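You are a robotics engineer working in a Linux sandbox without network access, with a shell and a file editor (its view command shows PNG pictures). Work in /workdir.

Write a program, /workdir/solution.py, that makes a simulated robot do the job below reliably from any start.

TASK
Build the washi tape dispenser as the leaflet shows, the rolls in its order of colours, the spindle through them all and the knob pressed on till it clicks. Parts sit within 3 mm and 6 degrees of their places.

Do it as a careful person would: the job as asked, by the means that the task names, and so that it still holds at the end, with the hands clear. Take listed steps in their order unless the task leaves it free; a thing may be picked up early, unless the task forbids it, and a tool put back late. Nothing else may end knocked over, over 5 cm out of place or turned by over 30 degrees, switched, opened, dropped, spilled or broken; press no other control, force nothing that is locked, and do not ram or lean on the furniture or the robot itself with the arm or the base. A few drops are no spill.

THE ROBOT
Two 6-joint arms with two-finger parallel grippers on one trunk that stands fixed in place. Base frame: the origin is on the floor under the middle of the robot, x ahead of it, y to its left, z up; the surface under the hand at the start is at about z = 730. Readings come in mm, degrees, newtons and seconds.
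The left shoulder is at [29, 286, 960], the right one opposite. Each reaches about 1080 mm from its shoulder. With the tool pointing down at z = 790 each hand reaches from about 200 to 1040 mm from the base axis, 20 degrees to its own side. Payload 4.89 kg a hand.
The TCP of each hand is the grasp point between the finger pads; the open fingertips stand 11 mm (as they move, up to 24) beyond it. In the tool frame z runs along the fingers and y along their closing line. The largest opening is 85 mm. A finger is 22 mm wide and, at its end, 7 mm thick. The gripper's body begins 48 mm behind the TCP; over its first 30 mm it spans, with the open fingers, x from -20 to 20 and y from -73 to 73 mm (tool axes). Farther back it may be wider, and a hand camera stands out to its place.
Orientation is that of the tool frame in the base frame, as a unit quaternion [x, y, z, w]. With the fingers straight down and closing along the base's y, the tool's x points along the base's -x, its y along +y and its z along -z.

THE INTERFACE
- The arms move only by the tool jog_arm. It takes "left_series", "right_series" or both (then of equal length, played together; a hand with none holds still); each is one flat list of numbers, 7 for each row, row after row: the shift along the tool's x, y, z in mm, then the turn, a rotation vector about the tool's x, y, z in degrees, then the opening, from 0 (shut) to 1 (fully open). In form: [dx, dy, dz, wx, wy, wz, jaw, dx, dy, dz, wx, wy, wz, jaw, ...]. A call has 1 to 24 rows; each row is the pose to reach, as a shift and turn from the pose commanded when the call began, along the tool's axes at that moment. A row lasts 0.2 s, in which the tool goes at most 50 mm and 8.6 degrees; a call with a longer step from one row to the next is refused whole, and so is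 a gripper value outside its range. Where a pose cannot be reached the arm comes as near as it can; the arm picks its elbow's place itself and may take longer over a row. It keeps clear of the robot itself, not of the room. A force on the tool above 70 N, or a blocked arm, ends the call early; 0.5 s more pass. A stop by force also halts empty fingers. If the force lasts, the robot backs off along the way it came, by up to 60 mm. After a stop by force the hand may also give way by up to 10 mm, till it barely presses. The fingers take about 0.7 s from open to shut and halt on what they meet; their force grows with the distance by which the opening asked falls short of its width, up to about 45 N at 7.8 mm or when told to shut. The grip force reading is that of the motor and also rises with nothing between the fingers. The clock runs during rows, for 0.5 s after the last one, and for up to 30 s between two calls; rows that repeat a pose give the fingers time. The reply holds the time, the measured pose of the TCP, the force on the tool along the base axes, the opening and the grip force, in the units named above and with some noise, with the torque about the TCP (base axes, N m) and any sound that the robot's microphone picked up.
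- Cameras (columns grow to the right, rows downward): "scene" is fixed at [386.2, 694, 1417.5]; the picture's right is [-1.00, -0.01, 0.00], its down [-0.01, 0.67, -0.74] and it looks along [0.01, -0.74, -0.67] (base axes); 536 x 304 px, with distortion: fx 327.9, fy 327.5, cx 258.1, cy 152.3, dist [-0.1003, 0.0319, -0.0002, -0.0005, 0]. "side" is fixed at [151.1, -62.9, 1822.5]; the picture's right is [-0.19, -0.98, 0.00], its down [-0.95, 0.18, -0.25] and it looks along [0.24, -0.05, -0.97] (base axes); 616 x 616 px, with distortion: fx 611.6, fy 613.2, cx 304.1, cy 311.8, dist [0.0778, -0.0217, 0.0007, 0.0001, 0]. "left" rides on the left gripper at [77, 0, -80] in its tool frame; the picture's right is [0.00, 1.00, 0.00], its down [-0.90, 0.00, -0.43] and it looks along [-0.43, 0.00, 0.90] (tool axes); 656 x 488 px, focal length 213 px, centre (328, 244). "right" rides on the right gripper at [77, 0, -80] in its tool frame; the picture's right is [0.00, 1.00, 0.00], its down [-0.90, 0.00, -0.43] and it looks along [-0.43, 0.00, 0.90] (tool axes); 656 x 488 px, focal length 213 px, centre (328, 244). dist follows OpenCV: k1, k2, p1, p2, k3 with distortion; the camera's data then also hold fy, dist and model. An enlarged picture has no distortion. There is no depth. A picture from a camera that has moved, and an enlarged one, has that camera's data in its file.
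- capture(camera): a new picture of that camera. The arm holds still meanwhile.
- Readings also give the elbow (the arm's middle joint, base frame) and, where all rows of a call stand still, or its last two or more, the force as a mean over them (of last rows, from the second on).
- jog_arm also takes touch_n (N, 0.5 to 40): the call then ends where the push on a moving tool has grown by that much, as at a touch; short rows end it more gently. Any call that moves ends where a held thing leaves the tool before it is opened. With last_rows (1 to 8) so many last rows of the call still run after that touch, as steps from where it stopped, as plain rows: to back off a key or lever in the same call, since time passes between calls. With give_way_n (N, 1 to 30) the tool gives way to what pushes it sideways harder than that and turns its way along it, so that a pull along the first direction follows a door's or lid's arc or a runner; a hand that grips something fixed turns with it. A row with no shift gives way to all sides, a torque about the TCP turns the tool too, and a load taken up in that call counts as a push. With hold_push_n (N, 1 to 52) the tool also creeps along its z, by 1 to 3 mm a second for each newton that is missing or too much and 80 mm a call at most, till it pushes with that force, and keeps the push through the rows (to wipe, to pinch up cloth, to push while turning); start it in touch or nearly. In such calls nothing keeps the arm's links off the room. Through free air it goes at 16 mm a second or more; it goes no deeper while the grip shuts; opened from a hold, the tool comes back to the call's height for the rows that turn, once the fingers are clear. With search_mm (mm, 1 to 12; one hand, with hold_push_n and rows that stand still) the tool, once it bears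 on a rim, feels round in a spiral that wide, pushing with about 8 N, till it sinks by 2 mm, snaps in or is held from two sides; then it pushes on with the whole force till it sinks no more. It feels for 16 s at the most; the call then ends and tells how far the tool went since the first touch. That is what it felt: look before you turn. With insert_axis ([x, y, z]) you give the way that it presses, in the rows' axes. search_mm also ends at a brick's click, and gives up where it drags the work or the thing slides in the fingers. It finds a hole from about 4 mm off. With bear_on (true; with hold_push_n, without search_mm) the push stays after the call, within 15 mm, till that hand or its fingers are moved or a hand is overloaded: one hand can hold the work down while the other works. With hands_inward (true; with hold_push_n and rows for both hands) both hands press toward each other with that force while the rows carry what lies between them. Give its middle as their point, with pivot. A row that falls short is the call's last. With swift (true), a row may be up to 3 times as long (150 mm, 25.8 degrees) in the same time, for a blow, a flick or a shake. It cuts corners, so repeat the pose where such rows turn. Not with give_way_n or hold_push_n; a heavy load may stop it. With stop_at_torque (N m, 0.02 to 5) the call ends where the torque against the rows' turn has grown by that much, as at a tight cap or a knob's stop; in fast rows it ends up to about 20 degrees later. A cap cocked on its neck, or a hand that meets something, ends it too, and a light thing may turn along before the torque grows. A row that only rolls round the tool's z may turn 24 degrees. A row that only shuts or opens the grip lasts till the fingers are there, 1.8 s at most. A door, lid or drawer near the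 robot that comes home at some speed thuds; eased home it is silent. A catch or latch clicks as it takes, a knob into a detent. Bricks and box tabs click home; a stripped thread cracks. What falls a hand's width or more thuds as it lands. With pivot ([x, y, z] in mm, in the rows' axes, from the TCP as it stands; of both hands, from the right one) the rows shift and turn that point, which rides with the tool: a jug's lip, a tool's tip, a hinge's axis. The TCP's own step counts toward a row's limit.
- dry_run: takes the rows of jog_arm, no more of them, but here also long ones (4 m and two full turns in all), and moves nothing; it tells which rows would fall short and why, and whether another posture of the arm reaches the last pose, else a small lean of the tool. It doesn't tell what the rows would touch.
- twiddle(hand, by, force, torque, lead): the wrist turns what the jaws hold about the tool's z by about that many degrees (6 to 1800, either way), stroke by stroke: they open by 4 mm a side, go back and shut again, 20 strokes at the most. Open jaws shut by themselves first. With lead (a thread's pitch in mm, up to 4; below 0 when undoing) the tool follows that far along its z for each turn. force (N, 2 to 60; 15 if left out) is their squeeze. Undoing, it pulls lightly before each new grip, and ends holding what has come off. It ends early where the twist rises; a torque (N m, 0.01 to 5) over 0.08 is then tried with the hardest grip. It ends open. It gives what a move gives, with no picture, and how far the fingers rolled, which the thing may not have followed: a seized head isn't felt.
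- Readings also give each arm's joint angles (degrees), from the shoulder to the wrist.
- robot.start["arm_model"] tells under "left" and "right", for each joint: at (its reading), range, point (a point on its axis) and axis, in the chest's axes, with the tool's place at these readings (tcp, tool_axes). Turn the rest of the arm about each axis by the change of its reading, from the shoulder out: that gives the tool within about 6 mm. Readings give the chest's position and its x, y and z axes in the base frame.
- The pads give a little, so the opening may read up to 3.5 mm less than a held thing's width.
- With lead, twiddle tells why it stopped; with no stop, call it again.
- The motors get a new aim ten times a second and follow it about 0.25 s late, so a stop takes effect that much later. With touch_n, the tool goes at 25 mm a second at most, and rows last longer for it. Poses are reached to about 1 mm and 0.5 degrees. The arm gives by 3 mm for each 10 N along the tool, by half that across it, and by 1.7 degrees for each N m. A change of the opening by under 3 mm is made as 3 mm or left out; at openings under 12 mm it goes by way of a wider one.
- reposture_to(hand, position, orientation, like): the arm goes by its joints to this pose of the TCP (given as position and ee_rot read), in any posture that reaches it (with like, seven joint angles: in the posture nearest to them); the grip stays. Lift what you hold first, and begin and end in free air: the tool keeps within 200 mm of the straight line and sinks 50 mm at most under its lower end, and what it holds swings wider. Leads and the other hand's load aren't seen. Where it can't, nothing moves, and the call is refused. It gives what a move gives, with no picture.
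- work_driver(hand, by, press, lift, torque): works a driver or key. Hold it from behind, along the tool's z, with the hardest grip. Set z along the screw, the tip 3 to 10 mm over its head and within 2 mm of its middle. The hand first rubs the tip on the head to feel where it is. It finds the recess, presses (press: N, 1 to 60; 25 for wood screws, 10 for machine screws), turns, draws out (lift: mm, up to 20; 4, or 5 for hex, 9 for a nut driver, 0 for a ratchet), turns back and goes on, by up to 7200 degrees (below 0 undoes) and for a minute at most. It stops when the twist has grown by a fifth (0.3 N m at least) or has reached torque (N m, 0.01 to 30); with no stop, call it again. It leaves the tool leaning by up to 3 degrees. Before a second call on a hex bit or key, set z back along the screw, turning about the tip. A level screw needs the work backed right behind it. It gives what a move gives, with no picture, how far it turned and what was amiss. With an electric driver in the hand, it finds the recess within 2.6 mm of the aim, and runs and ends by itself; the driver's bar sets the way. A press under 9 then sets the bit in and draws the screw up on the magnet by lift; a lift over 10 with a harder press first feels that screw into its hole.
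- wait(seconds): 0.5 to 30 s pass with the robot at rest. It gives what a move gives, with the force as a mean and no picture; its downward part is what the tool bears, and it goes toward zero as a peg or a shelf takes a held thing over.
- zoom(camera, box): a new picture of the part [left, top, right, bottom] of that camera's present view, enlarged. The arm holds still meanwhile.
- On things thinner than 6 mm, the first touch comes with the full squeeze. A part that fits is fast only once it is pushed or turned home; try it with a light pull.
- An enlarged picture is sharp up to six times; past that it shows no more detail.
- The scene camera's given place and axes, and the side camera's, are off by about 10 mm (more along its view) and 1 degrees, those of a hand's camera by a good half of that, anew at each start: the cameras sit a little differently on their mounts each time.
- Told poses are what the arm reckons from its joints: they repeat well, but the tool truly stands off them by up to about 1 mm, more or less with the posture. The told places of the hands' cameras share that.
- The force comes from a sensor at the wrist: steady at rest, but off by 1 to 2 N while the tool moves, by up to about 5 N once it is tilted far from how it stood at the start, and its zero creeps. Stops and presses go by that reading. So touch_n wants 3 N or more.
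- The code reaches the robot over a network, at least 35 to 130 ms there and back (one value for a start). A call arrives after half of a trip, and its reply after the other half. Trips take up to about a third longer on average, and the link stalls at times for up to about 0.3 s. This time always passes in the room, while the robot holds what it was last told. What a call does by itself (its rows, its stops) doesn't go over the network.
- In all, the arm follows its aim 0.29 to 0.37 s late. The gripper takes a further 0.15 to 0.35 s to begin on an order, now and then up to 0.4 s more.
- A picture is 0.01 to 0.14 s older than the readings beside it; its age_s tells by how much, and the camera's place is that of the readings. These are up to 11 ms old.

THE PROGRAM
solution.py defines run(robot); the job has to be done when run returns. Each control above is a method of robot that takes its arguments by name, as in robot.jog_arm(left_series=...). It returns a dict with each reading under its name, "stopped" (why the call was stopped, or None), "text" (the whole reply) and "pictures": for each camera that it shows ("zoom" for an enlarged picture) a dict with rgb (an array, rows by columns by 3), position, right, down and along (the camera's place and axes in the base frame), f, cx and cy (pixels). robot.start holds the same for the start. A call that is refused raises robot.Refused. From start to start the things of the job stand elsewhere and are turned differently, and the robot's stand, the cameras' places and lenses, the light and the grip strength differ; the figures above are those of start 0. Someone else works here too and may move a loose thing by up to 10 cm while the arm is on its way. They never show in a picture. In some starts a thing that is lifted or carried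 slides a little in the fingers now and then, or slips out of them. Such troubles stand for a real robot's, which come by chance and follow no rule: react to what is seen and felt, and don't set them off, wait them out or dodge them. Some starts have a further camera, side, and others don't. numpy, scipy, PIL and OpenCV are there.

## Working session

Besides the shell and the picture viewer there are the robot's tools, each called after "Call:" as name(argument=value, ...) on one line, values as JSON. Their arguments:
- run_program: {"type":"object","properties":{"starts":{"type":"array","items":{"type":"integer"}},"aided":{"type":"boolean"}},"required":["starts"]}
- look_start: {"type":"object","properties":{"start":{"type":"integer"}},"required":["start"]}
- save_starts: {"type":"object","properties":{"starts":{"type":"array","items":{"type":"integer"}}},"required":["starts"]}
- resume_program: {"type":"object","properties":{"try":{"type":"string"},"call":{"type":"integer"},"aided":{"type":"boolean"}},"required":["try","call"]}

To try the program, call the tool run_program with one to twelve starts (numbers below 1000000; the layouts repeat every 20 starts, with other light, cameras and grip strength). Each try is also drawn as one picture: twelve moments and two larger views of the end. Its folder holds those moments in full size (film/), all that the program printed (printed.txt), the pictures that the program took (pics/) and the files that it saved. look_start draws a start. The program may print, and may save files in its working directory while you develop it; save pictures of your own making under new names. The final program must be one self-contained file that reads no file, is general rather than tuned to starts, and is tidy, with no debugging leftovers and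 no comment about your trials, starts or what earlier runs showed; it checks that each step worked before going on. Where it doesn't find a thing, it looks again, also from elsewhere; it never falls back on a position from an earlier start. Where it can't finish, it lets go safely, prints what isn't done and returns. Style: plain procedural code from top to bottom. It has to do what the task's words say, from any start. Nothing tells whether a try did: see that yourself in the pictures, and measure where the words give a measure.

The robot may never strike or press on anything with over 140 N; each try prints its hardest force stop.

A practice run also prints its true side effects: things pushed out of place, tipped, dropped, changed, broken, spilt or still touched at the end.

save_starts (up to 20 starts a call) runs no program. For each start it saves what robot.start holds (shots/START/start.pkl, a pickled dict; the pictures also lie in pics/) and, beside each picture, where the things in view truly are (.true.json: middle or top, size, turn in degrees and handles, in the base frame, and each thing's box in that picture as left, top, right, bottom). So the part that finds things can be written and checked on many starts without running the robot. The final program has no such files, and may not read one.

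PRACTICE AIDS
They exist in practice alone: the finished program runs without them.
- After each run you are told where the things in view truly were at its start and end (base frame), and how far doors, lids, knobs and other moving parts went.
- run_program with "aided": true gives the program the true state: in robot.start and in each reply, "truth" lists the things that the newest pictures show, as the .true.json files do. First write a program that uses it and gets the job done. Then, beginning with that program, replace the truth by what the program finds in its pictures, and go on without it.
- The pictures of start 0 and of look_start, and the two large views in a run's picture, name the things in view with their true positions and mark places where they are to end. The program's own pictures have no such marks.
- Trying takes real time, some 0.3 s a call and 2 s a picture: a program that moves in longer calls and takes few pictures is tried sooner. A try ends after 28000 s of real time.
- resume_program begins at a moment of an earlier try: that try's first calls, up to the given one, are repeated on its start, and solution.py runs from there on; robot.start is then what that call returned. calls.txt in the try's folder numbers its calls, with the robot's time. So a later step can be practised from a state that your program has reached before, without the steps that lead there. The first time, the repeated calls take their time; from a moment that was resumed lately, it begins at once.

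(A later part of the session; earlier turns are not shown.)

```bash
cd /workdir/dev; cat p6_find.py p7_grip.py
```

```text
# ---------------------------------------------------------------- finding parts

CELL = 2.0
RESTS = {  # how a part can lie: its turn, the height of its origin, and the yaws to try
    'roll': [(np.eye(4), 7.5, [0]), (turn('x', 90), 21.5, range(0, 180, 15))],
    'knob': [(np.eye(4), 8, [0]), (turn('x', 90), 17, range(0, 180, 15))],
    'rail': [(np.eye(4), 6, range(0, 180, 3))],
    'spindle': [(turn('x', -90), 17, range(0, 360, 5))],
    'cheek': [(np.eye(4), 33.5, range(0, 180, 6)), (turn('x', 90), 4, range(0, 360, 12))]}
WIDE, NARROW = [6, 4, 2.5, 1.5, 1.2, 1], [1.5, 1.2, 1, 1]


def kind(name):
    return 'roll' if name in ROLLS else 'rail' if name == 'bar' else name.split()[-1]


def others(name):
    """The shapes and poses of everything else that may hide a part."""
    things = [(shape_of(other), pose) for other, pose in where.items() if other not in (name, 'board')]
    return things + [(shape_of(held), tool(hand) @ grip) for hand, (held, grip) in load.items() if held != name]


def footprints(shape, rest):
    """For each colour of a shape, where it shows from straight above."""
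    span = np.arange(-1, 1.001, 1 / (shape['radius'] // CELL + 8)) * (shape['radius'] // CELL + 8) * CELL
    grid = carry(inverse(rest), np.stack(np.meshgrid(span, span, np.arange(-34, 25, 3.0), indexing='ij'), -1))
    masks = {}
    for piece in shape['prisms']:
        masks[piece['colour']] = masks.get(piece['colour'], 0) | (gap([piece], grid) < 0).any(2)
    return {colour: mask.astype(np.uint8) for colour, mask in masks.items()}


def guesses(view, name, centre, reach):
    """The likeliest poses of a part in an area, from the pattern of its colours."""
    shape, found = shape_of(name), []
    xs, ys = (np.arange(c - r - shape['radius'], c + r + shape['radius'], CELL) for c, r in zip(centre, reach))
    for rest, height, yaws in RESTS[kind(name)]:
        masks = footprints(shape, rest)
        main = max(masks, key=lambda colour: masks[colour].sum())
        border = cv2.dilate(masks[main], np.ones((11, 11))) - cv2.dilate(masks[main], np.ones((5, 5)))
        kernels = {colour: mask / mask.sum() * (1.0 if colour == main else 0.3) for colour, mask in masks.items()}
        kernels[main] = kernels[main] - 0.8 * border / border.sum()
        maps = {colour: np.multiply(*from_above(view, likeness(view, colour), xs, ys, MAT_Z + height + 4)) for colour in masks}
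        size = len(border)
        scores = np.array([sum(cv2.filter2D(maps[colour], -1, cv2.warpAffine(
            kernel, cv2.getRotationMatrix2D((size // 2, size // 2), yaw, 1), (size, size)), borderType=cv2.BORDER_CONSTANT)
            for colour, kernel in kernels.items()) for yaw in yaws])
        best = scores.max(0)
        if main == 'white':
            best *= floor_height(np.dstack([*np.meshgrid(xs, ys, indexing='ij'), 0 * best]) + 0.0) == MAT_Z
        for _ in range(3):
            row, column = np.unravel_index(best.argmax(), best.shape)
            point = np.array([xs[row], ys[column], 0])
            pose = shift(*point + UP * (floor_height(point) + height)) @ turn('z', yaws[scores[:, row, column].argmax()]) @ rest
            found.append((best[row, column], pose))
            cv2.circle(best, (column, row), int(shape['radius'] / CELL / 2) + 5, 0, -1)
    holders = [where['board'] @ shift(x, 220, 33.5) @ turn('z', 90) for x in (5, -75) if kind(name) == 'cheek']
    return holders + [pose for score, pose in sorted(found, key=lambda item: -item[0])[:4] if score > 0.2]


def match(views, name, pose):
    return np.mean([agreement(view, shape_of(name), pose, others(name)) for view in views])


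def variants(name, pose):
    """Other ways in which a part may lie that look much the same from above."""
    if kind(name) == 'rail':
        return [pose @ turn('y', angle) for angle in (30, -30, 60, -60, 90)]
    if kind(name) in ('roll', 'knob'):
        return [placed(turn('z', yaw) @ turn('x', 18) @ turn('z', -yaw) @ pose, pose[:3, 3]) for yaw in range(0, 360, 60)]
    return []


def refine(views, name, guess, thorough=True):
    """The pose of a part at rest near a guess, and how well it matches."""
    shape, blockers = shape_of(name), others(name)
    tilt = 2 if kind(name) in ('cheek', 'spindle') else 8
    trials = [(guess, [4, 4, 0.5, 0.3, 0.3, 6], WIDE), (guess, [1.5, 1.5, 1, 1, 1, 1], NARROW),
              (guess, [5, 5, 5, tilt, tilt, 6], [10] + WIDE)]
    fits = [fit(views, shape, start, doubt, reaches, blockers, np.eye(4)) for start, doubt, reaches in trials]
    scores = [match(views, name, pose) for pose in fits]
    if thorough and (max(scores) < 0.8 or kind(name) == 'rail'):
        for start in variants(name, fits[np.argmax(scores)]):
            fits.append(fit(views, shape, start, [4, 4, 4, tilt, tilt, 4], WIDE[1:], blockers, np.eye(4)))
            scores.append(match(views, name, fits[-1]))
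    return fits[np.argmax(scores)], max(scores)


def plausibility(name, pose):
    """Less than 1 for a rare way of lying, for a place that proved wrong and for one that something else takes up."""
    rare = kind(name) in ('roll', 'knob') and abs(pose[2, 2]) < 0.6 and name not in begun
    wrong = any(name == other and length(pose[:3, 3] - place[:3, 3]) < 25 for other, place in mistaken)
    taken = np.mean(clearance(carry(pose, shape_of(name)['faces'][::7, :1]), [name]) < -1) > 0.04
    twin = any(length(pose[:3, 3] - where[other][:3, 3]) < 12 for other in ORDER if other in where and other != name)
    return 0.6 ** rare * 0.7 ** wrong * 0.6 ** (taken and name not in begun) * 0.3 ** twin


def seek(view, name, centre, reach):
    """The best match for a part in an area."""
    found = [(None, 0.0)]
    for guess in guesses(view, name, centre, reach):
        pose, score = refine([view], name, guess, thorough=False)
        found.append((pose, score * plausibility(name, pose)))
        if found[-1][1] > 0.6:
            break
    return max(found, key=lambda item: item[1])


def hands_for(name, point):
    """Both hands, the one that is better placed for a part first."""
    usual = 'right' if kind(name) in ('roll', 'spindle') and name not in begun else 'left'
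    above = shift(*point + 60 * UP) @ down()
    return sorted(SIDE, key=lambda hand: awkwardness(hand, above) + 150 * (hand != usual))


def look_down(hands, point, height, yaws=(0, 45, -45, 90, -90)):
    """Brings the camera of the first hand that can get there over a point."""
    for hand in hands:
        make_room(hand)
        if view_from_above(hand, point, height, yaws):
            return hand
    raise Trouble('neither hand can look there')


def close_look(hand, name):
    return photo(hand, around(where[name][:3, 3], shape_of(name)['radius'] + 30, 10))


def survey():
    """Notes where the loose parts lie, from three pictures along the board."""
    views = {y: photo(look_down([hand, OTHER[hand]], on_board(-40, y), 310, [0]))
             for hand, y in (('left', 270), ('left', 0), ('right', -270))}
    for name in sorted(ORDER, key=lambda name: -shape_of(name)['radius']):
        pose, score = max((seek(view, name, on_board(20, y)[:2], (220, 230)) for y, view in views.items()), key=lambda item: item[1])
        print('  survey', name, round(score, 2), None if pose is None else pose[:3, 3].round())  # DBG
        if score > 0.15:
            where[name] = pose


def confirm(name, least):
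    """Looks closely at the place where a part is thought to be. Gives the picture, or None if it is not there."""
    point = where[name][:3, 3]
    view = close_look(look_down(hands_for(name, point), point, 200), name)
    where[name], score = refine([view], name, where[name])
    note('confirm', name, where[name], score)  # DBG
    if score * plausibility(name, where[name]) > least:
        return view
    del where[name]


def locate(name):
    """Finds a part, wherever it has got to, and gives a close picture of it."""
    stations = [on_board(x, y) for x in (-60, 70) for y in (0, 260, -260)] + [on_board(0, 450), on_board(0, -430)]
    if name in where:
        last = np.r_[where[name][:2, 3], MAT_Z]
        stations = [last] + sorted(stations, key=lambda point: length(point - last))
        if view := confirm(name, 0.4):
            return view
    for point in stations:
        view = photo(look_down(hands_for(name, point), point, 290))
        pose, score = seek(view, name, point[:2], (220, 230))
        if score > 0.12:
            where[name] = pose
            if view := confirm(name, 0.35):
                return view
    raise Trouble('the %s is nowhere to be seen' % name)


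# ---------------------------------------------------------------- taking and holding

SPINS = [turn('z', angle) for angle in range(0, 360, 15)]
SYMMETRIES = {'roll': SPINS + [spin @ turn('x', 180) for spin in SPINS], 'knob': SPINS, 'spindle': SPINS,
              'cheek': [np.eye(4), turn('z', 180)], 'rail': [turn(axis, angle) for axis, angle in zip('xxyz', (0, 180, 180, 180))]}
RIM_GRIP = turn('x', -90) @ down(-90) @ shift(-2, 0, -13.5)
GRIPS = {  # the tool's pose in the part's frame, a cost, and the part's width between the fingers
    'roll': [(down(0, lean) @ shift(z=-16.5), 20 + abs(lean) + 60 * (lean > 30), 43) for lean in (0, 15, -15, 28, -28, 45)]
            + [(RIM_GRIP, 0, 43)],
    'knob': [(down(0, -30) @ shift(3, 0, -19.5), 0, 34)],
    'spindle': [(shift(z=-40) @ turn('x', 90) @ down(-90, 20) @ shift(z=-12), 0, 24)],
    'cheek': [(shift(z=28.5) @ down(), 0, 8)],
    'rail': [(turn('y', roll) @ shift(y=along) @ down(90, lean) @ shift(z=-23.5), abs(along) + abs(lean), width)
             for roll, width in ((0, 10), (90, 12)) for along in (0, 15, -15) for lean in (0, 15, -15)]}


def aligned(name, pose, like):
    """Of the poses that put a part in the same place, the one that is turned most like another pose."""
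    if kind(name) in ('cheek', 'rail'):
        return min((pose @ same for same in SYMMETRIES[kind(name)]), key=lambda p: length(untwist(inverse(like) @ p)[3:]))
    flipped = kind(name) == 'roll' and pose[:3, 2] @ like[:3, 2] < 0
    return placed(swing(like[:3, 2], pose[:3, 2] * (-1 if flipped else 1)) @ like, pose[:3, 3])


def squeeze_for(name):
    """The opening to ask for: the rolls are held lightly, all else firmly."""
    return 37.5 if kind(name) == 'roll' else 0


def grasps(name, hands):
    """The ways to take a part where it lies, best first, each as hand, tool pose and the part's width."""
    pose, options = where[name], []
    if kind(name) not in ('cheek', 'rail'):
        pose = aligned(name, pose, turn('z', heading(pose[:3, 2]) + 90) @ turn('x', 90))
    for same, (grip, cost, width) in itertools.product(SYMMETRIES[kind(name)], GRIPS[kind(name)]):
        grasp = pose @ same @ grip
        tilt, slant = angle_between(grasp[:3, 2], -UP), abs(90 - angle_between(grasp[:3, 1], UP))
        if tilt > 55 or slant > 40:
            continue
        points = carry(grasp, np.vstack([hand_points(width), hand_points(width + SLACK)]))
        sunk = max(0, (floor_height(points) + 1.5 - points[:, 2]).max() / np.cos(np.radians(tilt)))
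        grasp = grasp @ shift(z=-sunk)
        room = clearance(np.array([carry(grasp @ shift(z=z), hand_points(width + SLACK)) for z in (0, -20, -45)]), [name]).min()
        if sunk < 7 and room > -1:
            cost += 0.2 * tilt + 0.5 * slant + 5 * sunk + 12 * max(0, 6 - room)
            cost += sum(60 * np.exp(-(angle_between(grasp[:3, 1], axis) / 25) ** 2) for axis in failed.get(name, []))
            options += [(cost + 60 * rank + effort(hand, grasp), hand, grasp, width) for rank, hand in enumerate(hands)]
    return [option[1:] for option in sorted(options, key=lambda option: option[0])]


def approach(name, hands):
    """Brings a hand, open, to just above a part."""
    for hand, grasp, width in grasps(name, hands)[:20]:
        make_room(hand)
        opening[hand] = width + SLACK
        if travel(hand, grasp @ shift(z=-45), then=[grasp]):
            return hand, grasp, width
    raise Trouble('no hand can get at the %s' % name)


def take(name, view):
    """Picks up a part that a picture has just shown. Gives the hand that holds it."""
    hands = hands_for(name, where[name][:3, 3])
    hand, grasp, width = approach(name, ['right'] if name == 'spindle' else ['left'] if name == 'knob' else hands)
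    second = close_look(hand, name)
    where[name], _ = refine([second, view], name, where[name])
    note('hover', name, where[name], match([second], name, where[name]))  # DBG
    if match([second], name, where[name]) < 0.4:
        mistaken.append((name, where[name]))
        raise Trouble('the %s is no longer where it was' % name)
    hand, grasp, width = approach(name, [hand])
    failed.setdefault(name, []).extend([grasp[:3, 1], -grasp[:3, 1]])
    blocked = feel(hand, grasp, touch=5, stride=4) > 3
    if blocked or abs(set_jaws(hand, squeeze_for(name)) - width) > 4:
        set_jaws(hand, width + SLACK)
        move(hand, grasp @ shift(z=-45), 15)
        raise Trouble('the fingers did not get hold of the %s' % name)
    print('  took', name, hand, reading[hand + '_width'], untwist(inverse(tool(hand)) @ grasp).round(1))  # DBG
    del failed[name][-2:]
    load[hand] = name, inverse(tool(hand)) @ where.pop(name)
    move(hand, raised(aim[hand], 30), 10)
    return hand


def check_load(hand, also=np.zeros((0, 3))):
    """Measures how a part sits in the fingers. Gives the picture, which takes in some more points."""
    name, grip = load[hand]
    shape, blockers, best = shape_of(name), others(name), (0.0, None)
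    view = photo(hand, np.vstack([carry(tool(hand) @ grip, 1.4 * shape['edges'][::5, 0]), also]))
    for angle, reaches in ((0, NARROW), (0, WIDE), (15, WIDE), (-15, WIDE), (35, WIDE), (-35, WIDE)):
        guess = tool(hand) @ shift(z=18) @ turn('y', angle) @ shift(z=-18) @ grip
        pose = fit([view], shape, guess, [4, 1, 4, 1, 6, 1], reaches, blockers, tool(hand))
        best = max(best, (agreement(view, shape, pose, blockers), pose), key=lambda option: option[0])
        if best[0] > 0.6 and reaches is WIDE:
            break
    if best[0] < 0.3:
        raise Trouble('the %s cannot be made out in the fingers' % name)
    print('  held', name, '%.2f' % best[0], untwist(inverse(tool(hand)) @ aligned(name, best[1], tool(hand) @ grip) @ inverse(placed(grip, np.zeros(3))) @ shift(*-grip[:3, 3]))[3:].round(1), (inverse(tool(hand)) @ best[1])[:3, 3].round(1), grip[:3, 3].round(1))  # DBG
    load[hand] = name, inverse(tool(hand)) @ best[1]
    return view


def tool_for(hand, pose, attitude):
    """The tool pose, turned about like attitude, that brings the held part to a pose."""
    name, grip = load[hand]
    return aligned(name, pose, attitude @ grip) @ inverse(grip)


def release(hand, slack):
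    """Opens the fingers a little and notes where the part stays."""
    name, grip = load.pop(hand)
    where[name] = tool(hand) @ grip
    set_jaws(hand, reading[hand + '_width'] + slack)


def hand_over(giver):
    """Passes a roll that is held flat to the other hand, which takes it by its rim."""
    taker, (name, _) = OTHER[giver], load[giver]
    facing = turn('z', 180 * (giver == 'left'))
    attitude, options = turn('x', -60 * SIDE[giver]) @ down(), []
    for x, y, z in itertools.product((0, -60, 60, 120), (135, 170, 100), (85, 115, 145)):
        meeting = shift(*on_board(x, y * SIDE[giver], z)) @ facing @ turn('x', 60)
        giving, taking = tool_for(giver, meeting, attitude), meeting @ RIM_GRIP
        room = min(clearance(swept_points(giver, [giving]))[0], clearance(carry(taking, hand_points(64))[None])[0])
        if room > 12:
            options.append((awkwardness(giver, giving) + awkwardness(taker, taking) + 0.1 * abs(x) + 0.2 * abs(y - 135) + z, meeting))
    for _, meeting in sorted(options, key=lambda option: option[0])[:6]:
        if travel(giver, tool_for(giver, meeting, attitude)):
            break
    else:
        raise Trouble('the hands have no place to meet')
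    check_load(giver)
    settle(giver, tool_for(giver, meeting, attitude))
    opening[taker] = 60
    go(taker, meeting @ RIM_GRIP @ shift(z=-50), then=[meeting @ RIM_GRIP])
    held = tool(giver) @ load[giver][1]
    view = photo(taker, around(held[:3, 3], 30, 30))
    seen = fit([view], shape_of(name), held, [2, 2, 2, 3, 2, 2], WIDE[1:], others(name) + hand_blockers(giver), np.eye(4))
    print('  meet', (seen - held)[:3, 3].round(1), angle_between(seen[:3, 2], held[:3, 2]).round(1))  # DBG
    taking = aligned(name, seen, meeting) @ RIM_GRIP
    blocked = feel(taker, taking, touch=6, stride=5) > 3
    if blocked or abs(set_jaws(taker, squeeze_for(name)) - 42) > 2.5:
        set_jaws(taker, 60)
        move(taker, taking @ shift(z=-60), 15)
        raise Trouble('the other hand did not get hold of the %s' % name)
    del load[giver]
    load[taker] = name, inverse(tool(taker)) @ seen
    set_jaws(giver, 56)
    move(giver, aim[giver] @ shift(z=-55), 20)
    park(giver)
    return taker


def hand_blockers(hand):
    return [(dict(prisms=FINGER, radius=85), tool(hand) @ pose) for pose in finger_poses(reading[hand + '_width'])]


def set_down(hand, lean=0.0):
    """Puts the held part down on a free spot of the mat, leaning over sideways if it is to topple."""
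    name, grip = load[hand]
    options = []
    for rest, height, _ in RESTS[kind(name)] + [(turn('y', 90), 8, None)] * (kind(name) == 'rail'):
        for yaw in range(0, 360, 90):
            attitude = tool_for(hand, rest, down(yaw))
            options.append((angle_between(attitude[:3, 2], -UP) + height, attitude, height))
    _, attitude, height = min(options, key=lambda option: option[0])
    attitude, options = placed(attitude, np.zeros(3)) @ turn('x', lean), []
    for x, y, yaw in itertools.product(range(-100, 141, 40), range(-340, 341, 40), range(0, 360, 45)):
        pose = turn('z', yaw) @ attitude
        pose = shift(*on_board(x, y, height + 2 * bool(lean)) - carry(pose, grip[:3, 3])) @ pose
        options.append((effort(hand, pose) + 0.2 * length(pose[:2, 3] - aim[hand][:2, 3]) + 0.5 * max(0, x - 40), pose))
    for _, pose in sorted(options, key=lambda option: option[0]):
        points = swept_points(hand, [pose])
        on_mat = (floor_height(carry(pose @ grip, shape_of(name)['edges'][::9, 0])) == MAT_Z).all()
        if on_mat and clearance(points)[0] > 20 and travel(hand, raised(pose, 35), then=[pose]):
            feel(hand, raised(pose, -6), stride=3)
            release(hand, 10)
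            move(hand, aim[hand] @ shift(z=-45), 10)
            return
    raise Trouble('there is no free spot for the %s' % name)
```

```bash
cd /workdir/dev; cat p8_build.py dbg.py build.py rp.py calls.py ed.py
```

```text
# ---------------------------------------------------------------- building


def seat(name):
    """Where a part belongs."""
    if kind(name) == 'cheek':
        return where['base'] @ shift(0, SLOT_Y * SIDE[name.split()[0]], AXIS_HEIGHT)
    if kind(name) == 'roll':
        return where['base'] @ shift(0, POCKET_PITCH * (3 - ROLLS.index(name)), AXIS_HEIGHT) @ turn('x', 90)
    if kind(name) == 'rail':
        return where['base'] @ shift(NOTCH_X if name == 'rail' else -NOTCH_X, 0, BAR_HEIGHT)
    return where['base'] @ shift(0, {'spindle': -2, 'knob': 90}[name], AXIS_HEIGHT - 0.7) @ turn('x', -90)


def is_seated(name):
    error = untwist(inverse(aligned(name, seat(name), where[name])) @ where[name])
    if name in begun: print('  seated?', name, (where[name] - seat(name))[:3, 3].round(1), error[3:].round(1))  # DBG
    return length(error[:3]) < 3.5 and length(error[3:]) < 7


def measure_base(view):
    level = shift(*where['base'][:2, 3], MAT_Z) @ turn('z', heading(where['base'][:3, 0]))
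    fits = [fit([view], SHAPES['base'], level, [1.5, 1.5, 1, 0.15, 0.15, 0.7], reaches, others('base'))
            for reaches in (NARROW, WIDE[2:])]
    where['base'] = max(fits, key=lambda pose: agreement(view, SHAPES['base'], pose, others('base')))
    print('  base', untwist(inverse(where['board']) @ where['base']).round(1), '%.2f' % agreement(view, SHAPES['base'], where['base'], others('base')))  # DBG


def aim_at_seat(hand, attitude):
    """Measures the held part and the base in one picture. Gives the tool pose that seats the part."""
    name, _ = load[hand]
    measure_base(check_load(hand, around(seat(name)[:3, 3] - 20 * UP, 55)))
    return tool_for(hand, seat(name), attitude)


def has_sunk(hand):
    """Whether the held part is down in its seat."""
    name, grip = load[hand]
    return (tool(hand) @ grip - seat(name))[2, 3] < 3.5


def lower_in(hand, yaws, above, slack):
    """Lowers the held part into its seat. Where it lands on the rim, the hand feels round for the way in."""
    name, _ = load[hand]
    make_room(hand)
    options = [tool_for(hand, seat(name), down(yaw)) for yaw in yaws]
    options.sort(key=lambda pose: awkwardness(hand, pose))
    if not any(travel(hand, raised(goal, above), then=[goal]) for goal in options):
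        raise Trouble('the %s arm cannot reach the place of the %s' % (hand, name))
    attitude = aim[hand]
    for _ in range(3):
        goal = aim_at_seat(hand, attitude)
        move(hand, raised(goal, above))
        if feel(hand, raised(goal, 15), touch=5) == 0:
            settle(hand, raised(goal, 15))
            feel(hand, raised(goal, -4), stride=2)
            print('  lower', name, (tool(hand) - goal)[:3, 3].round(1), force(hand))  # DBG
        else: print('  early touch', name, (tool(hand) - goal)[:3, 3].round(1))  # DBG
        if not has_sunk(hand):
            check_load(hand)
        if not has_sunk(hand) and tool(hand)[2, 3] < goal[2, 3] + 16:
            play({hand: [aim[hand]] * 2}, hold_push_n=8, search_mm=3)
            aim[hand] = placed(aim[hand], tool(hand)[:3, 3])
            print('  searched', name, (tool(hand) - goal)[:3, 3].round(1), force(hand))  # DBG
        if has_sunk(hand):
            release(hand, slack)
            begun.add(name)
            move(hand, raised(aim[hand], above), 10)
            return
        move(hand, raised(goal, above), 10)
    raise Trouble('the %s does not go into its place' % name)


def fit_cheek(hand):
    lower_in(hand, [0], 35, 10)


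def fit_roll(hand):
    slant = np.degrees(np.arccos(abs(load[hand][1][2, 2])))
    if 33 < slant < 70:
        set_down(hand)
    else:
        hand = hand_over(hand) if slant < 45 else hand
        lower_in(hand, [-90 * SIDE[hand]], 55, 9)


def fit_rail(hand):
    print('  bar width', reading[hand + '_width'])  # DBG
    if reading[hand + '_width'] > 11:
        set_down(hand, lean=48)
    else:
        lower_in(hand, [-90, 90], 40, 5)


def fingertip(hand, point):
    """The tool pose in which the edge of the shut fingertips meets a point at the dispenser's end."""
    return shift(*point) @ down(90 * SIDE[hand], 15) @ shift(-11, 0, -25)


def push_spindle():
    """Pushes the spindle home by its head, and leaves the right hand's shut fingers against it."""
    head, home = (carry(pose, [0, 0, -93]) for pose in (where['spindle'], seat('spindle')))
    opening['right'] = 0
    go('right', fingertip('right', head * [0, 1, 0] + home * [1, 0, 1] - [0, 18, 0]), then=[fingertip('right', home)])
    short = feel('right', fingertip('right', home), touch=8, stride=3)
    print('  pushed', round(short, 1), force('right'))  # DBG
    where['spindle'] = seat('spindle') @ shift(z=-short)
    if short > 3:
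        move('right', shift(y=-15) @ aim['right'], 10)
        raise Trouble('the spindle does not go through')


def fit_spindle(hand):
    """Feeds the spindle through the right cheek and the rolls as far as the fingers allow, then pushes it home."""
    make_room(hand)
    attitude, outside = down(-90, 20), shift(y=-186)
    go(hand, raised(outside @ tool_for(hand, seat('spindle'), attitude), 15))
    for x, z in ((0, 0), (0, 1.5), (1.5, 0), (-1.5, 0), (0, -1.5)):
        goal = shift(x, 0, z + 0.7) @ aim_at_seat(hand, attitude)
        settle(hand, outside @ goal)
        fed = shift(y=on_board(y=-102)[1] - carry(goal, [0, 0, 14])[1]) @ goal
        short = feel(hand, fed, touch=4, stride=3)
        print('  fed', round(short, 1), force(hand))  # DBG
        if short < 3:
            break
        move(hand, outside @ goal, 10)
    else:
        raise Trouble('the spindle does not go in')
    release(hand, 14)
    begun.add('spindle')
    move(hand, aim[hand] @ shift(z=-50), 15)
    push_spindle()
    move(hand, shift(y=-15) @ aim[hand], 10)


def press_together(limit):
    """Presses the knob on between both hands, in steps, until it clicks. Tells whether it did."""
    def give(hand, push):
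        axes = aim[hand][:3, :3]
        return shift(*axes @ (COMPLIANCE * axes[1] * -SIDE[hand] * push))

    backing, clicked, push = aim['right'], False, 0
    for _ in range(24):
        play({'left': [give('left', 4) @ aim['left']] * 2, 'right': [give('right', push + 4) @ backing] * 2})
        push = (force('left') - unloaded['left'])[1]
        clicked = 'snap' in reading['text'] or 'click' in reading['text']
        print('   press %.1f' % push, (force('right') - unloaded['right'])[1].round(1), reading['left_position'], reading['right_position'], clicked)  # DBG
        if clicked or push > limit or push + (force('right') - unloaded['right'])[1] > 14:
            break
    play({'left': [placed(aim['left'], tool('left')[:3, 3])] * 2, 'right': [shift(y=-2) @ backing] * 2})
    return clicked


def fit_knob(hand):
    """Slides the knob onto the spindle's peg and presses it on, with the right hand backing the spindle."""
    attitude, outside = down(90, 60), shift(y=16)
    push_spindle()
    unloaded['right'] = force('right')
    go(hand, shift(0, 25, 0) @ tool_for(hand, seat('knob'), attitude), then=[tool_for(hand, seat('knob'), attitude)])
    for x, z in ((0, 0), (0, 1.5), (0, -1.5), (1.5, 0), (-1.5, 0), (0, 3), (0, -3)):
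        goal = shift(x, 0, z) @ aim_at_seat(hand, attitude)
        settle(hand, outside @ goal)
        unloaded[hand] = force(hand)
        short = feel(hand, shift(y=-2) @ goal, stride=1.5) - 2
        print('  knob on', x, z, round(short, 1), (tool(hand) - goal)[:3, 3].round(1), force(hand))  # DBG
        if short < 5:
            break
        move(hand, outside @ goal, 5)
    else:
        raise Trouble('the knob does not go onto the peg')
    clicked = press_together(50)
    release(hand, 12)
    begun.add('knob')
    move(hand, aim[hand] @ shift(z=-45), 10)
    move('right', shift(y=-20) @ aim['right'], 10)
    if not clicked:
        raise Trouble('the knob did not click')


FITTERS = {'cheek': fit_cheek, 'roll': fit_roll, 'spindle': fit_spindle, 'knob': fit_knob, 'rail': fit_rail}


def advance(name):
    """Does the next thing that a part needs. Tells whether it was seen to be in its place."""
    holders = [hand for hand in load if load[hand][0] == name]
    if not holders:
        view = locate(name)
        if is_seated(name):
            return True
        holders = [take(name, view)]
    FITTERS[kind(name)](holders[0])
    return False


def run(interface):
    global robot
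    robot = interface
    reading.update(robot.start)
    get_bearings()
    survey()
    for name in ORDER:
        for attempt in range(6):
            try:
                if advance(name):
                    done.add(name)
                    break
            except Trouble as trouble:
                print('%.0f s: %s' % (reading['time'], trouble))
        else:
            print('not done from here on:', name)
            break
    for hand in SIDE:
        park(hand)
    print('end', reading['time'])  # DBG


# ==== development wrapper ====
import pickle as _pk, traceback as _tb, sys as _sys
_run = run
TRUTH, VIEWS, EVENTS = {}, [], []
class _Rec:
    def __init__(s, r):
        s.r = r; s.start = r.start; s.Refused = r.Refused; s.log = [('start', {}, s.pack(r.start))]
    def pack(s, rep):
        return {k: v for k, v in rep.items() if k != 'pictures'}
    def __getattr__(s, name):
        def call(**kw):
            try: rep = getattr(s.r, name)(**kw)
            except s.r.Refused as e:
                s.log.append((name, kw, {'refused': str(e)})); raise
            s.log.append((name, kw, s.pack(rep)))
            text = rep.get('text', '')
            if name == 'jog_arm':
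                odd = [l for l in text.split('\n') if not l.startswith(('left_', 'right_', 'time', 'chest')) and 'as much as was asked' not in l and 'joints allow' not in l]
                if odd: print('   >> call', len(s.log) - 1, [l[:150] for l in odd])
            if 'truth' in rep: TRUTH.update({t['name'] + (str(round(t['centre'][0] / 40)) + str(round(t['centre'][1] / 40)) if 'cheek' in t['name'] else ''): t for t in rep['truth']})
            return rep
        return call
def note(tag, name, pose, score):
    key = {'rail': 'wooden back rail', 'bar': 'gold front bar'}.get(name, name.split()[-1])
    T = [t for n, t in TRUTH.items() if (key + ' washi' in n if name in ROLLS else key in n and 'washi' not in n)]
    e = min((pose[:3, 3] - t['centre'] for t in T), key=length).round(1) if T else ''
    print(' ', tag, name, '%.2f' % score, pose[:3, 3].round(1), 'tilt %.0f' % angle_between(pose[:3, 2], UP), e, 't%.0f v%d c%d' % (reading['time'], len(VIEWS) - 1, len(robot.log) - 1))
np.set_printoptions(suppress=True, linewidth=200)
_photo = photo
def photo(hand, points=None):
    v = _photo(hand, points)
    f = _sys._getframe(1)
    VIEWS.append(dict({k: x for k, x in v.items() if k not in ('image', 'burnt', 'likeness', 'rgb')}, png=cv2.imencode('.png', v['rgb'])[1].tobytes(),
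                      tag=f.f_code.co_name + '<' + f.f_back.f_code.co_name, call=len(robot.log) - 1,
                      state=_pk.dumps(dict(where=where, load=load, reading={k: x for k, x in reading.items() if k not in ('pictures', 'truth')}, aim=aim, opening=opening, mount=mount, lens=lens, begun=begun, done=done, failed=failed))))
    return v
class _Tee:
    def __init__(s): s.f = open('trace.txt', 'w')
    def write(s, t): s.f.write(t)
    def flush(s): s.f.flush()
def run(r):
    rec = _Rec(r); out = _sys.stdout; _sys.stdout = _Tee()
    try: _run(rec)
    except Exception: print(_tb.format_exc()[-1500:])
    _sys.stdout.flush(); _sys.stdout = out
    print(''.join(l for l in open('trace.txt') if not l.startswith((' ', 'cal')))[-900:])
    _pk.dump(VIEWS, open('views.pkl', 'wb'))
    _pk.dump(rec.log, open('log.pkl', 'wb'))
import sys,glob,os
parts=sys.argv[1:] or sorted(glob.glob('/workdir/dev/p[0-9]_*.py'))
s=''.join(open(p).read() for p in parts)
clean=''.join(l for l in s.splitlines(True) if not l.rstrip().endswith('# DBG'))
compile(clean,'s','exec')
full=s+open('/workdir/dev/dbg.py').read()
open('/workdir/dev/sol.py','w').write(full)
s=clean if os.environ.get('FINAL') else full
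open('/workdir/solution.py','w').write(s); compile(s,'s','exec'); print(len(clean.split('\n')),'lines')
import sys; sys.path.insert(0,'/workdir/dev')
import pickle, glob, numpy as np, cv2, sol
from vis import overlay, montage
from sol import *
def rundir(r): return r if '/' in str(r) else sorted(glob.glob('/workdir/runs/*_start%s'%r))[-1]
def views(r): return pickle.load(open(rundir(r)+'/views.pkl','rb'))
def restore(v):
    st=pickle.loads(v['state'])
    for k,x in st.items():
        g=getattr(sol,k); g.clear(); g.update(x)
    v['rgb']=cv2.imdecode(np.frombuffer(v['png'],'u1'),1)
    return balanced(v)
def state_after(V,i):
    return pickle.loads(V[min(i+1,len(V)-1)]['state'])
if __name__=='__main__':
    V=views(sys.argv[1]); it=[]
    if len(sys.argv)==2: print(' '.join('%d:%s'%(i,v['tag'].split('<')[-1]) for i,v in enumerate(V))); sys.exit()
    for i in map(int,sys.argv[2:]):
        v=restore(V[i]); st=state_after(V,i)
        items=[(shape_of(n),p) for n,p in st['where'].items() if n!='board']+[(shape_of(n),sol.tool(h)@g) for h,(n,g) in st['load'].items() if h in sol.load]
        it.append(('%d %s'%(i,v['tag']),overlay(v,items,blockers=items)))
    n=len(it); montage(it,min(n,2 if n<=4 else 3),1.2 if n<=2 else 1.0 if n<=4 else 0.75)
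import sys; sys.path.insert(0,'/workdir/dev')
import pickle,glob,numpy as np
r=sys.argv[1]; d=r if '/' in r else sorted(glob.glob('/workdir/runs/*_start%s'%r))[-1]
L=pickle.load(open(d+'/log.pkl','rb')); a=int(sys.argv[2]); b=int(sys.argv[3]) if len(sys.argv)>3 else None
for i,(n,k,r) in list(enumerate(L))[a:b]:
    hs=[h for h in('left','right') if h+'_series' in k]
    if n=='dry_run': print(i,'dry',r.get('text',r)[:330].replace('\n','|').replace('would fall short: row','').replace(', ',','))
    elif n=='jog_arm':
        print(i,r.get('time'),*[(h[0],len(k[h+'_series'])//7,r[h+'_position'],r[h+'_wrist_force'],r[h+'_width'],[round(x) for x in r[h+'_joint angles']]) for h in hs],{x:y for x,y in k.items() if 'series' not in x},(r['stopped'] or '')[:70])
    else: print(i,n)
def sub(f,a,b,n=1):
    f='/workdir/dev/'+f; s=open(f).read(); assert a in s,(f,a); open(f,'w').write(s.replace(a,b,n))
def between(f,a,b,new):
    f='/workdir/dev/'+f; s=open(f).read(); i=s.index(a); j=s.index(b,i) if b else len(s); open(f,'w').write(s[:i]+new+s[j:])
```

View /workdir/start0/pics/000_side.png

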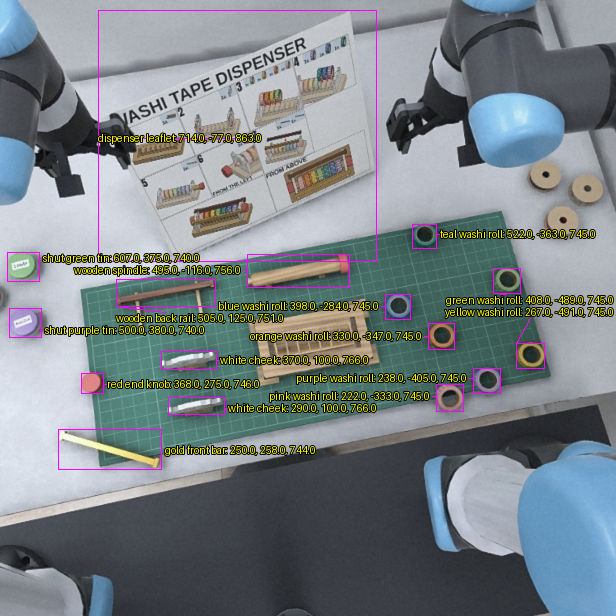

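```bash
cd /workdir; cat runs/014_start3/trace.txt | cut -c1-200; ls runs/014_start3 runs/014_start3/film
```

```text
cal right 4 True [ 365.3 -170.1  738.     0.     0.     0.1] [-0.8 -4.7  4.   0.  -0.5 -0.6]
cal left 4 True [ 365.9 -169.8  738.     0.     0.     0.1] [-4.3 -4.5 -0.2  0.1  0.3  0.1]
  survey spindle 0.76 [ 494. -164.  759.]
  survey rail 0.52 [519. 162. 743.]
  survey bar 0.52 [344. 224. 745.]
  survey left cheek 0.51 [291.  51. 772.]
  survey right cheek 0.44 [ 526. -300.  772.]
  survey pink 0.44 [ 233. -514.  745.]
  survey orange 0.49 [230. -31. 744.]
  survey yellow 0.17 [ 523. -323.  746.]
  survey green 0.46 [ 309. -359.  744.]
  survey teal 0.34 [ 319. -580.  739.]
  survey blue 0.3 [ 428. -497.  746.]
  survey purple 0.41 [ 256. -228.  745.]
  survey knob 0.87 [ 241. -108.  745.]
  confirm left cheek 0.78 [290.7  50.  771. ] tilt 0 [ 0.7 -0.   5. ] t86 v13 c50
  hover left cheek 0.97 [290.6  50.  771. ] tilt 0 [ 0.6 -0.   5. ] t89 v14 c53
  took left cheek left 8.0 [ 0.3  0.5  0.4 -0.2  0.2 -0. ]
  held left cheek 0.89 [0.  0.1 0.1] [ 0.1  0.7 28.3] [ 0.4  0.6 28.9]
  base [ 0.1  0.4  0.3 -0.  -0.  -0.1] 0.77
  lower left cheek [-0.1 -0.1  0.8] [0.  0.1 0.8]
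  confirm left cheek 0.94 [365.9 -93.  779.5] tilt 0 [ 0.9 -0.   5.5] t114 v16 c73
  seated? left cheek [-0.1 -0.2  0.8] [ 0.1 -0.   0.1]
  confirm right cheek 0.13 [ 527.  -299.4  771.8] tilt 0 [ 162.  -206.4   -2.2] t117 v17 c76
  confirm right cheek 0.79 [370.7  50.7 770.9] tilt 0 [0.7 0.7 4.9] t124 v19 c82
  hover right cheek 0.97 [370.8  50.7 770.8] tilt 0 [0.8 0.7 4.8] t127 v20 c85
  took right cheek left 8.0 [ 0.8 -0.6  0.2 -0.1 -0.1  0.2]
  held right cheek 0.81 [ 0.1  0.4 -0.1] [ 1.2  0.  27.7] [ 0.7 -0.6 28.7]
  base [ 0.1  0.2  0.4 -0.  -0.   0.1] 0.74
  lower right cheek [-0.3 -0.7  9.4] [-0.5 -0.3  0.6]
  held right cheek 0.83 [ 0.   0.1 -0.3] [ 1.1 -0.  27.8] [ 1.2  0.  27.7]
   >> call 102 ['the left tool went since the first touch: [-0.1, -0.1, -8.4]', 'stopped in row 2 (left hand): it sank and bears again, or is held from two sides; the commanded pose is now the measure
  searched right cheek [-0.3 -1.   0.9] [-0.3 -0.2  1. ]
  confirm right cheek 0.79 [ 366.  -246.4  779.2] tilt 0 [1.  0.6 5.2] t156 v23 c107
  seated? right cheek [-0.2 -0.3  0.3] [-0.1 -0.1  0.2]
  confirm pink 0.84 [ 232.6 -513.7  746. ] tilt 1 [ 0.6 -0.7  1. ] t163 v24 c112
  hover pink 0.83 [ 232.8 -513.5  746.1] tilt 1 [ 0.8 -0.5  1.1] t166 v25 c115
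  took pink right 42.2 [ 0.2 -0.2 -0.3 -0.1  0.  -0. ]
  held pink 0.90 [ 0.  -0.9  0. ] [-0.4 -0.6 21.2] [ 0.2 -0.1 20.2]
  meet [0.  0.1 0.9] 0.6
  held pink 0.79 [-0.   0.9 -0. ] [ 0.8  0.  15.4] [ 2.3 -0.1 13.5]
  base [ 0.1 -0.3  0.3 -0.  -0.   0.2] 0.66
  lower pink [ 0.1 -0.5 -1.4] [ 0.2 -0.1  0.7]
  confirm pink 0.53 [ 365.8 -112.5  777.4] tilt 90 [ 0.8 -0.5 -1.6] t215 v29 c151
  seated? pink [ 0.   0.2 -1.3] [ 0.1 -0.2 -0. ]
  confirm orange 0.94 [229.  -31.2 746.1] tilt 0 [ 0.  -0.2  1.1] t223 v30 c156
  hover orange 0.91 [229.1 -31.2 745.8] tilt 0 [ 0.1 -0.2  0.8] t226 v31 c159
  took orange right 41.4 [-1.6 -3.3  2.9  0.5  0.2  0.3]
  held orange 0.78 [-0.   0.1  0. ] [-2.2 -1.1 19.5] [-1.5 -3.4 19.4]
  meet [0.6 0.7 0.9] 0.8
  held orange 0.86 [-0.  1.  0.] [ 0.4 -0.4 14.5] [ 1.7  0.1 13.4]
  base [-0.1 -0.2  0.3 -0.  -0.   0.2] 0.67
  lower orange [ 0.2 -0.9 -1.2] [0.1 0.  0.5]
  confirm orange 0.73 [ 366.1 -131.9  777.6] tilt 90 [ 1.1  0.1 -1.4] t278 v35 c196
  seated? orange [ 0.4 -0.  -1.2] [-0. -0.  0.]
  confirm yellow 0.93 [ 522.3 -324.1  746. ] tilt 0 [ 0.3 -0.1  1. ] t284 v36 c201
  hover yellow 0.91 [ 522.3 -324.   745.9] tilt 0 [0.3 0.  0.9] t286 v37 c204
  took yellow right 41.0 [ 0.2 -2.1  1.2  0.4 -0.2  0.1]
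  held yellow 0.88 [ 0.1 -0.5 -0. ] [-1.1 -0.6 17.8] [ 0.2 -2.3 17.7]
  meet [-0.3  0.5  0.5] 0.8
  held yellow 0.86 [0.  1.1 0. ] [ 0.7  0.  14.8] [ 2.1  0.3 13.6]
  base [ 0.1 -0.6  0.4  0.  -0.   0.2] 0.70
  lower yellow [-0.  -1.   6.5] [-0.1 -0.1  0.6]
  held yellow 0.67 [-0.  -0.4 -0. ] [ 0.1 -0.1 15.2] [ 0.7  0.  14.8]
   >> call 237 ['the left tool went since the first touch: [-0.4, 0.7, -11.2]']
  searched yellow [-0.4 -0.1 -4.8] [-5.4  3.1  8.3]
  confirm yellow 0.72 [ 366.1 -147.8  773.8] tilt 74 [  1.1  -0.8 -10.2] t352 v42 c242
  seated? yellow [ 0.2  3.5 -5.1] [-16.2  -2.   -0. ]
  hover yellow 0.67 [ 365.6 -146.5  783.7] tilt 74 [ 0.6  0.5 -0.3] t356 v43 c245
  took yellow left 41.0 [ 0.4 -1.5 -2.9  0.1  0.1 -0.5]
  held yellow 0.85 [-0.  -0.2  0.3] [ 1.5  0.  11. ] [ 2.4 -1.5 10.6]
  base [ 0.8 -0.9  0.4 -0.  -0.   0. ] 0.76
  lower yellow [-0.  -0.3 -0.5] [-0.7 -0.2  0.3]
  confirm yellow 0.78 [ 366.5 -152.3  778.9] tilt 86 [ 0.5 -1.3 -0.1] t383 v45 c265
  seated? yellow [-0.2 -0.8  0.1] [-4.1 -0.8 -0. ]
  confirm green 0.97 [ 308.3 -358.   746.3] tilt 0 [0.3 0.  1.3] t389 v46 c270
  hover green 0.92 [ 308.3 -357.9  746.2] tilt 0 [0.3 0.1 1.2] t392 v47 c273
  took green right 41.4 [ 0.5 -1.2  0.8 -0.1  0.2 -0.2]
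  held green 0.85 [ 0.  -0.7  0. ] [-0.4 -0.7 19.8] [ 0.5 -1.1 19. ]
  meet [0.2 0.1 0.9] 0.7
  held green 0.84 [0.  0.8 0.1] [ 1.8 -0.1 15.5] [ 2.6 -0.3 14.4]
  base [ 0.5 -0.9  0.5 -0.  -0.  -0. ] 0.87
  lower green [ 0.3 -0.  -0.8] [-0.6 -0.2  0.1]
  confirm green 0.57 [ 367.1 -170.4  778.2] tilt 90 [ 1.1 -0.4 -0.8] t440 v51 c309
  seated? green [ 0.7  0.3 -0.8] [ 0.4 -0.1 -0. ]
  confirm teal 0.87 [ 318.8 -581.3  742.1] tilt 12 [ 0.8 -0.3 -0.9] t446 v52 c314
  hover teal 0.00 [ 318.6 -581.1  743.1] tilt 14 [34.6 46.9  6.1] t450 v53 c317
450 s: the teal is no longer where it was
  confirm teal 0.00 [ 318.9 -581.4  743.1] tilt 14 [54.9 71.6  6.1] t453 v54 c320
  confirm teal 0.14 [ 488.2 -671.1  735.6] tilt 18 [224.2 -18.1  -1.4] t463 v56 c327
  confirm teal 0.00 [ 265.3 -654.2  737.5] tilt 16 [ 1.3 -1.2  0.5] t469 v58 c333
  confirm teal 0.90 [ 264.7 -653.2  738.4] tilt 1 [ 0.7 -0.2  1.4] t476 v60 c339
  hover teal 0.84 [ 264.8 -653.3  737.2] tilt 1 [ 0.8 -0.3  0.2] t478 v61 c342
  took teal right 41.0 [-1.6 -0.1 -0.7  0.3  0.1 -0.3]
  held teal 0.89 [0.  0.2 0. ] [-2.2 -0.4 16. ] [-1.6 -0.2 15.8]
  meet [-0.5  0.2  0.8] 0.7
   >> call 365 ['stopped in row 4 (left hand): the held thing left the tool; the commanded pose is now the measured one']
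511 s: the teal slipped out of the fingers
  confirm teal 0.00 [ 393.1 -240.5  738. ] tilt 0 [-53.9  88.5  -7. ] t518 v64 c370
  confirm teal 0.90 [ 447.7 -329.6  746.8] tilt 2 [ 0.7 -0.6  1.8] t523 v66 c376
  hover teal 0.86 [ 447.6 -329.7  746.3] tilt 0 [ 0.6 -0.7  1.3] t525 v67 c379
  took teal right 41.0 [ 0.2 -0.6  0.3  0.   0.4 -0.3]
  held teal 0.86 [-0.  -0.2  0. ] [-0.9 -0.5 18.2] [ 0.3 -0.6 16.8]
  meet [-0.2 -0.1  0.7] 0.7
  held teal 0.88 [-0.   1.3  0. ] [ 0.9 -0.1 14.9] [ 2.  -0.  13.4]
  base [ 0.4 -0.7  0.3  0.  -0.  -0. ] 0.84
  lower teal [ 0.3 -0.4 -0.7] [-0.1 -0.1  0.4]
  confirm teal 0.88 [ 366.6 -190.   779.8] tilt 89 [ 0.6 -0.   0.8] t576 v71 c415
  seated? teal [ 0.2 -0.5  1. ] [-0.5 -1.  -0. ]
  confirm blue 0.96 [ 425.4 -496.3  746. ] tilt 0 [ 0.4 -0.3  1. ] t581 v72 c420
  hover blue 0.89 [ 425.5 -496.2  745.6] tilt 0 [ 0.5 -0.2  0.6] t584 v73 c423
  took blue right 41.4 [-0.9  0.4  1.1 -0.2  0.1 -0.2]
  held blue 0.89 [-0.  -0.3  0. ] [-1.8 -0.5 18.2] [-0.9  0.4 17.6]
  meet [-0.2  0.1  0.8] 0.8
  held blue 0.89 [-0.  1.  0.] [ 0.3  0.1 15.3] [ 1.9  0.2 13.3]
  base [ 0.7 -0.9  0.3 -0.   0.  -0. ] 0.84
  lower blue [ 0.1 -0.7 -1.5] [-0.5 -0.3  0.6]
  confirm blue 0.87 [ 366.7 -209.3  779. ] tilt 89 [ 0.7 -0.3 -0. ] t634 v77 c459
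  seated? blue [ 0.1 -0.4  0.1] [-1.4  0.1  0. ]
  confirm purple 0.89 [ 255.3 -228.1  746.2] tilt 0 [ 0.3 -0.1  1.2] t640 v78 c464
  hover purple 0.93 [ 255.3 -228.   746.1] tilt 0 [0.3 0.  1.1] t643 v79 c467
  took purple right 41.4 [-0.4  0.8  0.2 -0.3 -0.1  0.3]
  held purple 0.87 [-0.  -0.6 -0. ] [-1.4 -0.4 19.5] [-0.5  0.9 18.3]
  meet [ 0.  -0.4  0.9] 0.8
  held purple 0.85 [0.  0.8 0. ] [ 0.3 -0.1 15.4] [ 1.5  0.  13.7]
  base [ 0.2 -1.5  0.3 -0.   0.  -0. ] 0.82
  lower purple [0.5 0.4 6.3] [0.  0.5 0. ]
  held purple 0.62 [-0.  0. -0.] [-0.1 -0.3 15.3] [ 0.3 -0.1 15.4]
   >> call 498 ['the left tool went since the first touch: [1.7, -2.6, -7.2]', 'stopped in row 2 (left hand): it sank and bears again, or is held from two sides; the commanded pose is now the measured
  searched purple [ 2.6 -2.7 -1.7] [-0.1 -0.1  0.5]
  confirm purple 0.74 [ 369.  -231.8  783.6] tilt 113 [1.  0.2 0.6] t700 v84 c503
  seated? purple [ 2.7 -3.3  4.8] [20.1 10.5  0. ]
  hover purple 0.84 [ 369.3 -231.7  782.2] tilt 113 [ 1.3  0.3 -0.8] t706 v85 c506
  took purple left 43.3 [-2.1 -5.6  1.6  1.2 -0.3  0.6]
  held purple 0.31 [0.1 2.3 0. ] [-1.4 -5.6 19.5] [-2.2 -5.9 18.1]
  meet [-4.3 -0.6 -0.5] 1.0
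  held purple 0.77 [-0.   0.5  0. ] [ 0.  -0.  20.5] [ 2.2 -0.2 15. ]
  base [-0.5 -0.9  0.1 -0.  -0.  -0.1] 0.67
  lower purple [ 0.1 -0.2  8.7] [ 0.4 -0.1  0.9]
746 s: the purple cannot be made out in the fingers
  held purple 0.86 [-0.   0.4  0. ] [-1.4  0.  22.3] [ 0.  -0.  20.5]
  base [-0.7 -0.4  0.2 -0.  -0.  -0.1] 0.61
  lower purple [-0.3  0.5  6.6] [ 0.5 -0.4  0.7]
756 s: the purple cannot be made out in the fingers
  held purple 0.86 [-0.   0.2  0. ] [-1.8  0.1 22.7] [-1.4  0.  22.3]
  base [-0.6 -0.4  0.2 -0.  -0.  -0. ] 0.64
  lower purple [-0.4 -0.2 -1.8] [ 0.1 -0.2  1. ]
  confirm purple 0.71 [ 365.8 -228.4  779.9] tilt 89 [ 0.8 -0.4  0.9] t780 v93 c559
  seated? purple [ 0.4 -0.9  1.2] [-1.   0.6  0. ]
  confirm spindle 0.73 [ 495.5 -167.   755.1] tilt 88 [ 0.5 -1.  -0.9] t788 v94 c564
  hover spindle 0.71 [ 495.6 -167.   754.8] tilt 89 [ 0.6 -1.  -1.2] t794 v95 c568
803 s: the fingers did not get hold of the spindle
  confirm spindle 0.75 [ 495.3 -167.1  756.5] tilt 89 [ 0.3 -1.1  0.5] t805 v96 c577
  hover spindle 0.72 [ 495.4 -166.7  755.7] tilt 90 [ 0.4 -0.7 -0.3] t808 v97 c580
817 s: the fingers did not get hold of the spindle
  confirm spindle 0.74 [ 495.3 -166.3  755.8] tilt 90 [ 0.3 -0.3 -0.2] t819 v98 c589
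  hover spindle 0.73 [ 495.4 -166.2  755.7] tilt 90 [ 0.4 -0.2 -0.3] t821 v99 c592
830 s: the fingers did not get hold of the spindle
  confirm spindle 0.73 [ 495.4 -166.3  755.7] tilt 90 [ 0.4 -0.3 -0.3] t832 v100 c601
  hover spindle 0.75 [ 495.4 -166.4  755.5] tilt 90 [ 0.4 -0.4 -0.5] t834 v101 c604
843 s: the fingers did not get hold of the spindle
  confirm spindle 0.74 [ 495.2 -166.2  755.8] tilt 89 [ 0.2 -0.2 -0.2] t845 v102 c613
  hover spindle 0.71 [ 495.3 -166.1  755. ] tilt 90 [ 0.3 -0.1 -1. ] t847 v103 c616
  took spindle right 23.6 [-0.6  5.2  1.3 -0.9 -0.  -0.4]
857 s: the spindle cannot be made out in the fingers
859 s: the spindle cannot be made out in the fingers
not done from here on: spindle
end 863.6
runs/014_start3:
calls.txt
film
film.png
log.pkl
pics
printed.txt
solution.py
trace.txt
views.pkl

runs/014_start3/film:
00_0s.png
01_27s.png
02_89s.png
03_114s.png
04_146s.png
05_188s.png
06_266s.png
07_346s.png
08_435s.png
09_545s.png
10_749s.png
11_864s.png
```

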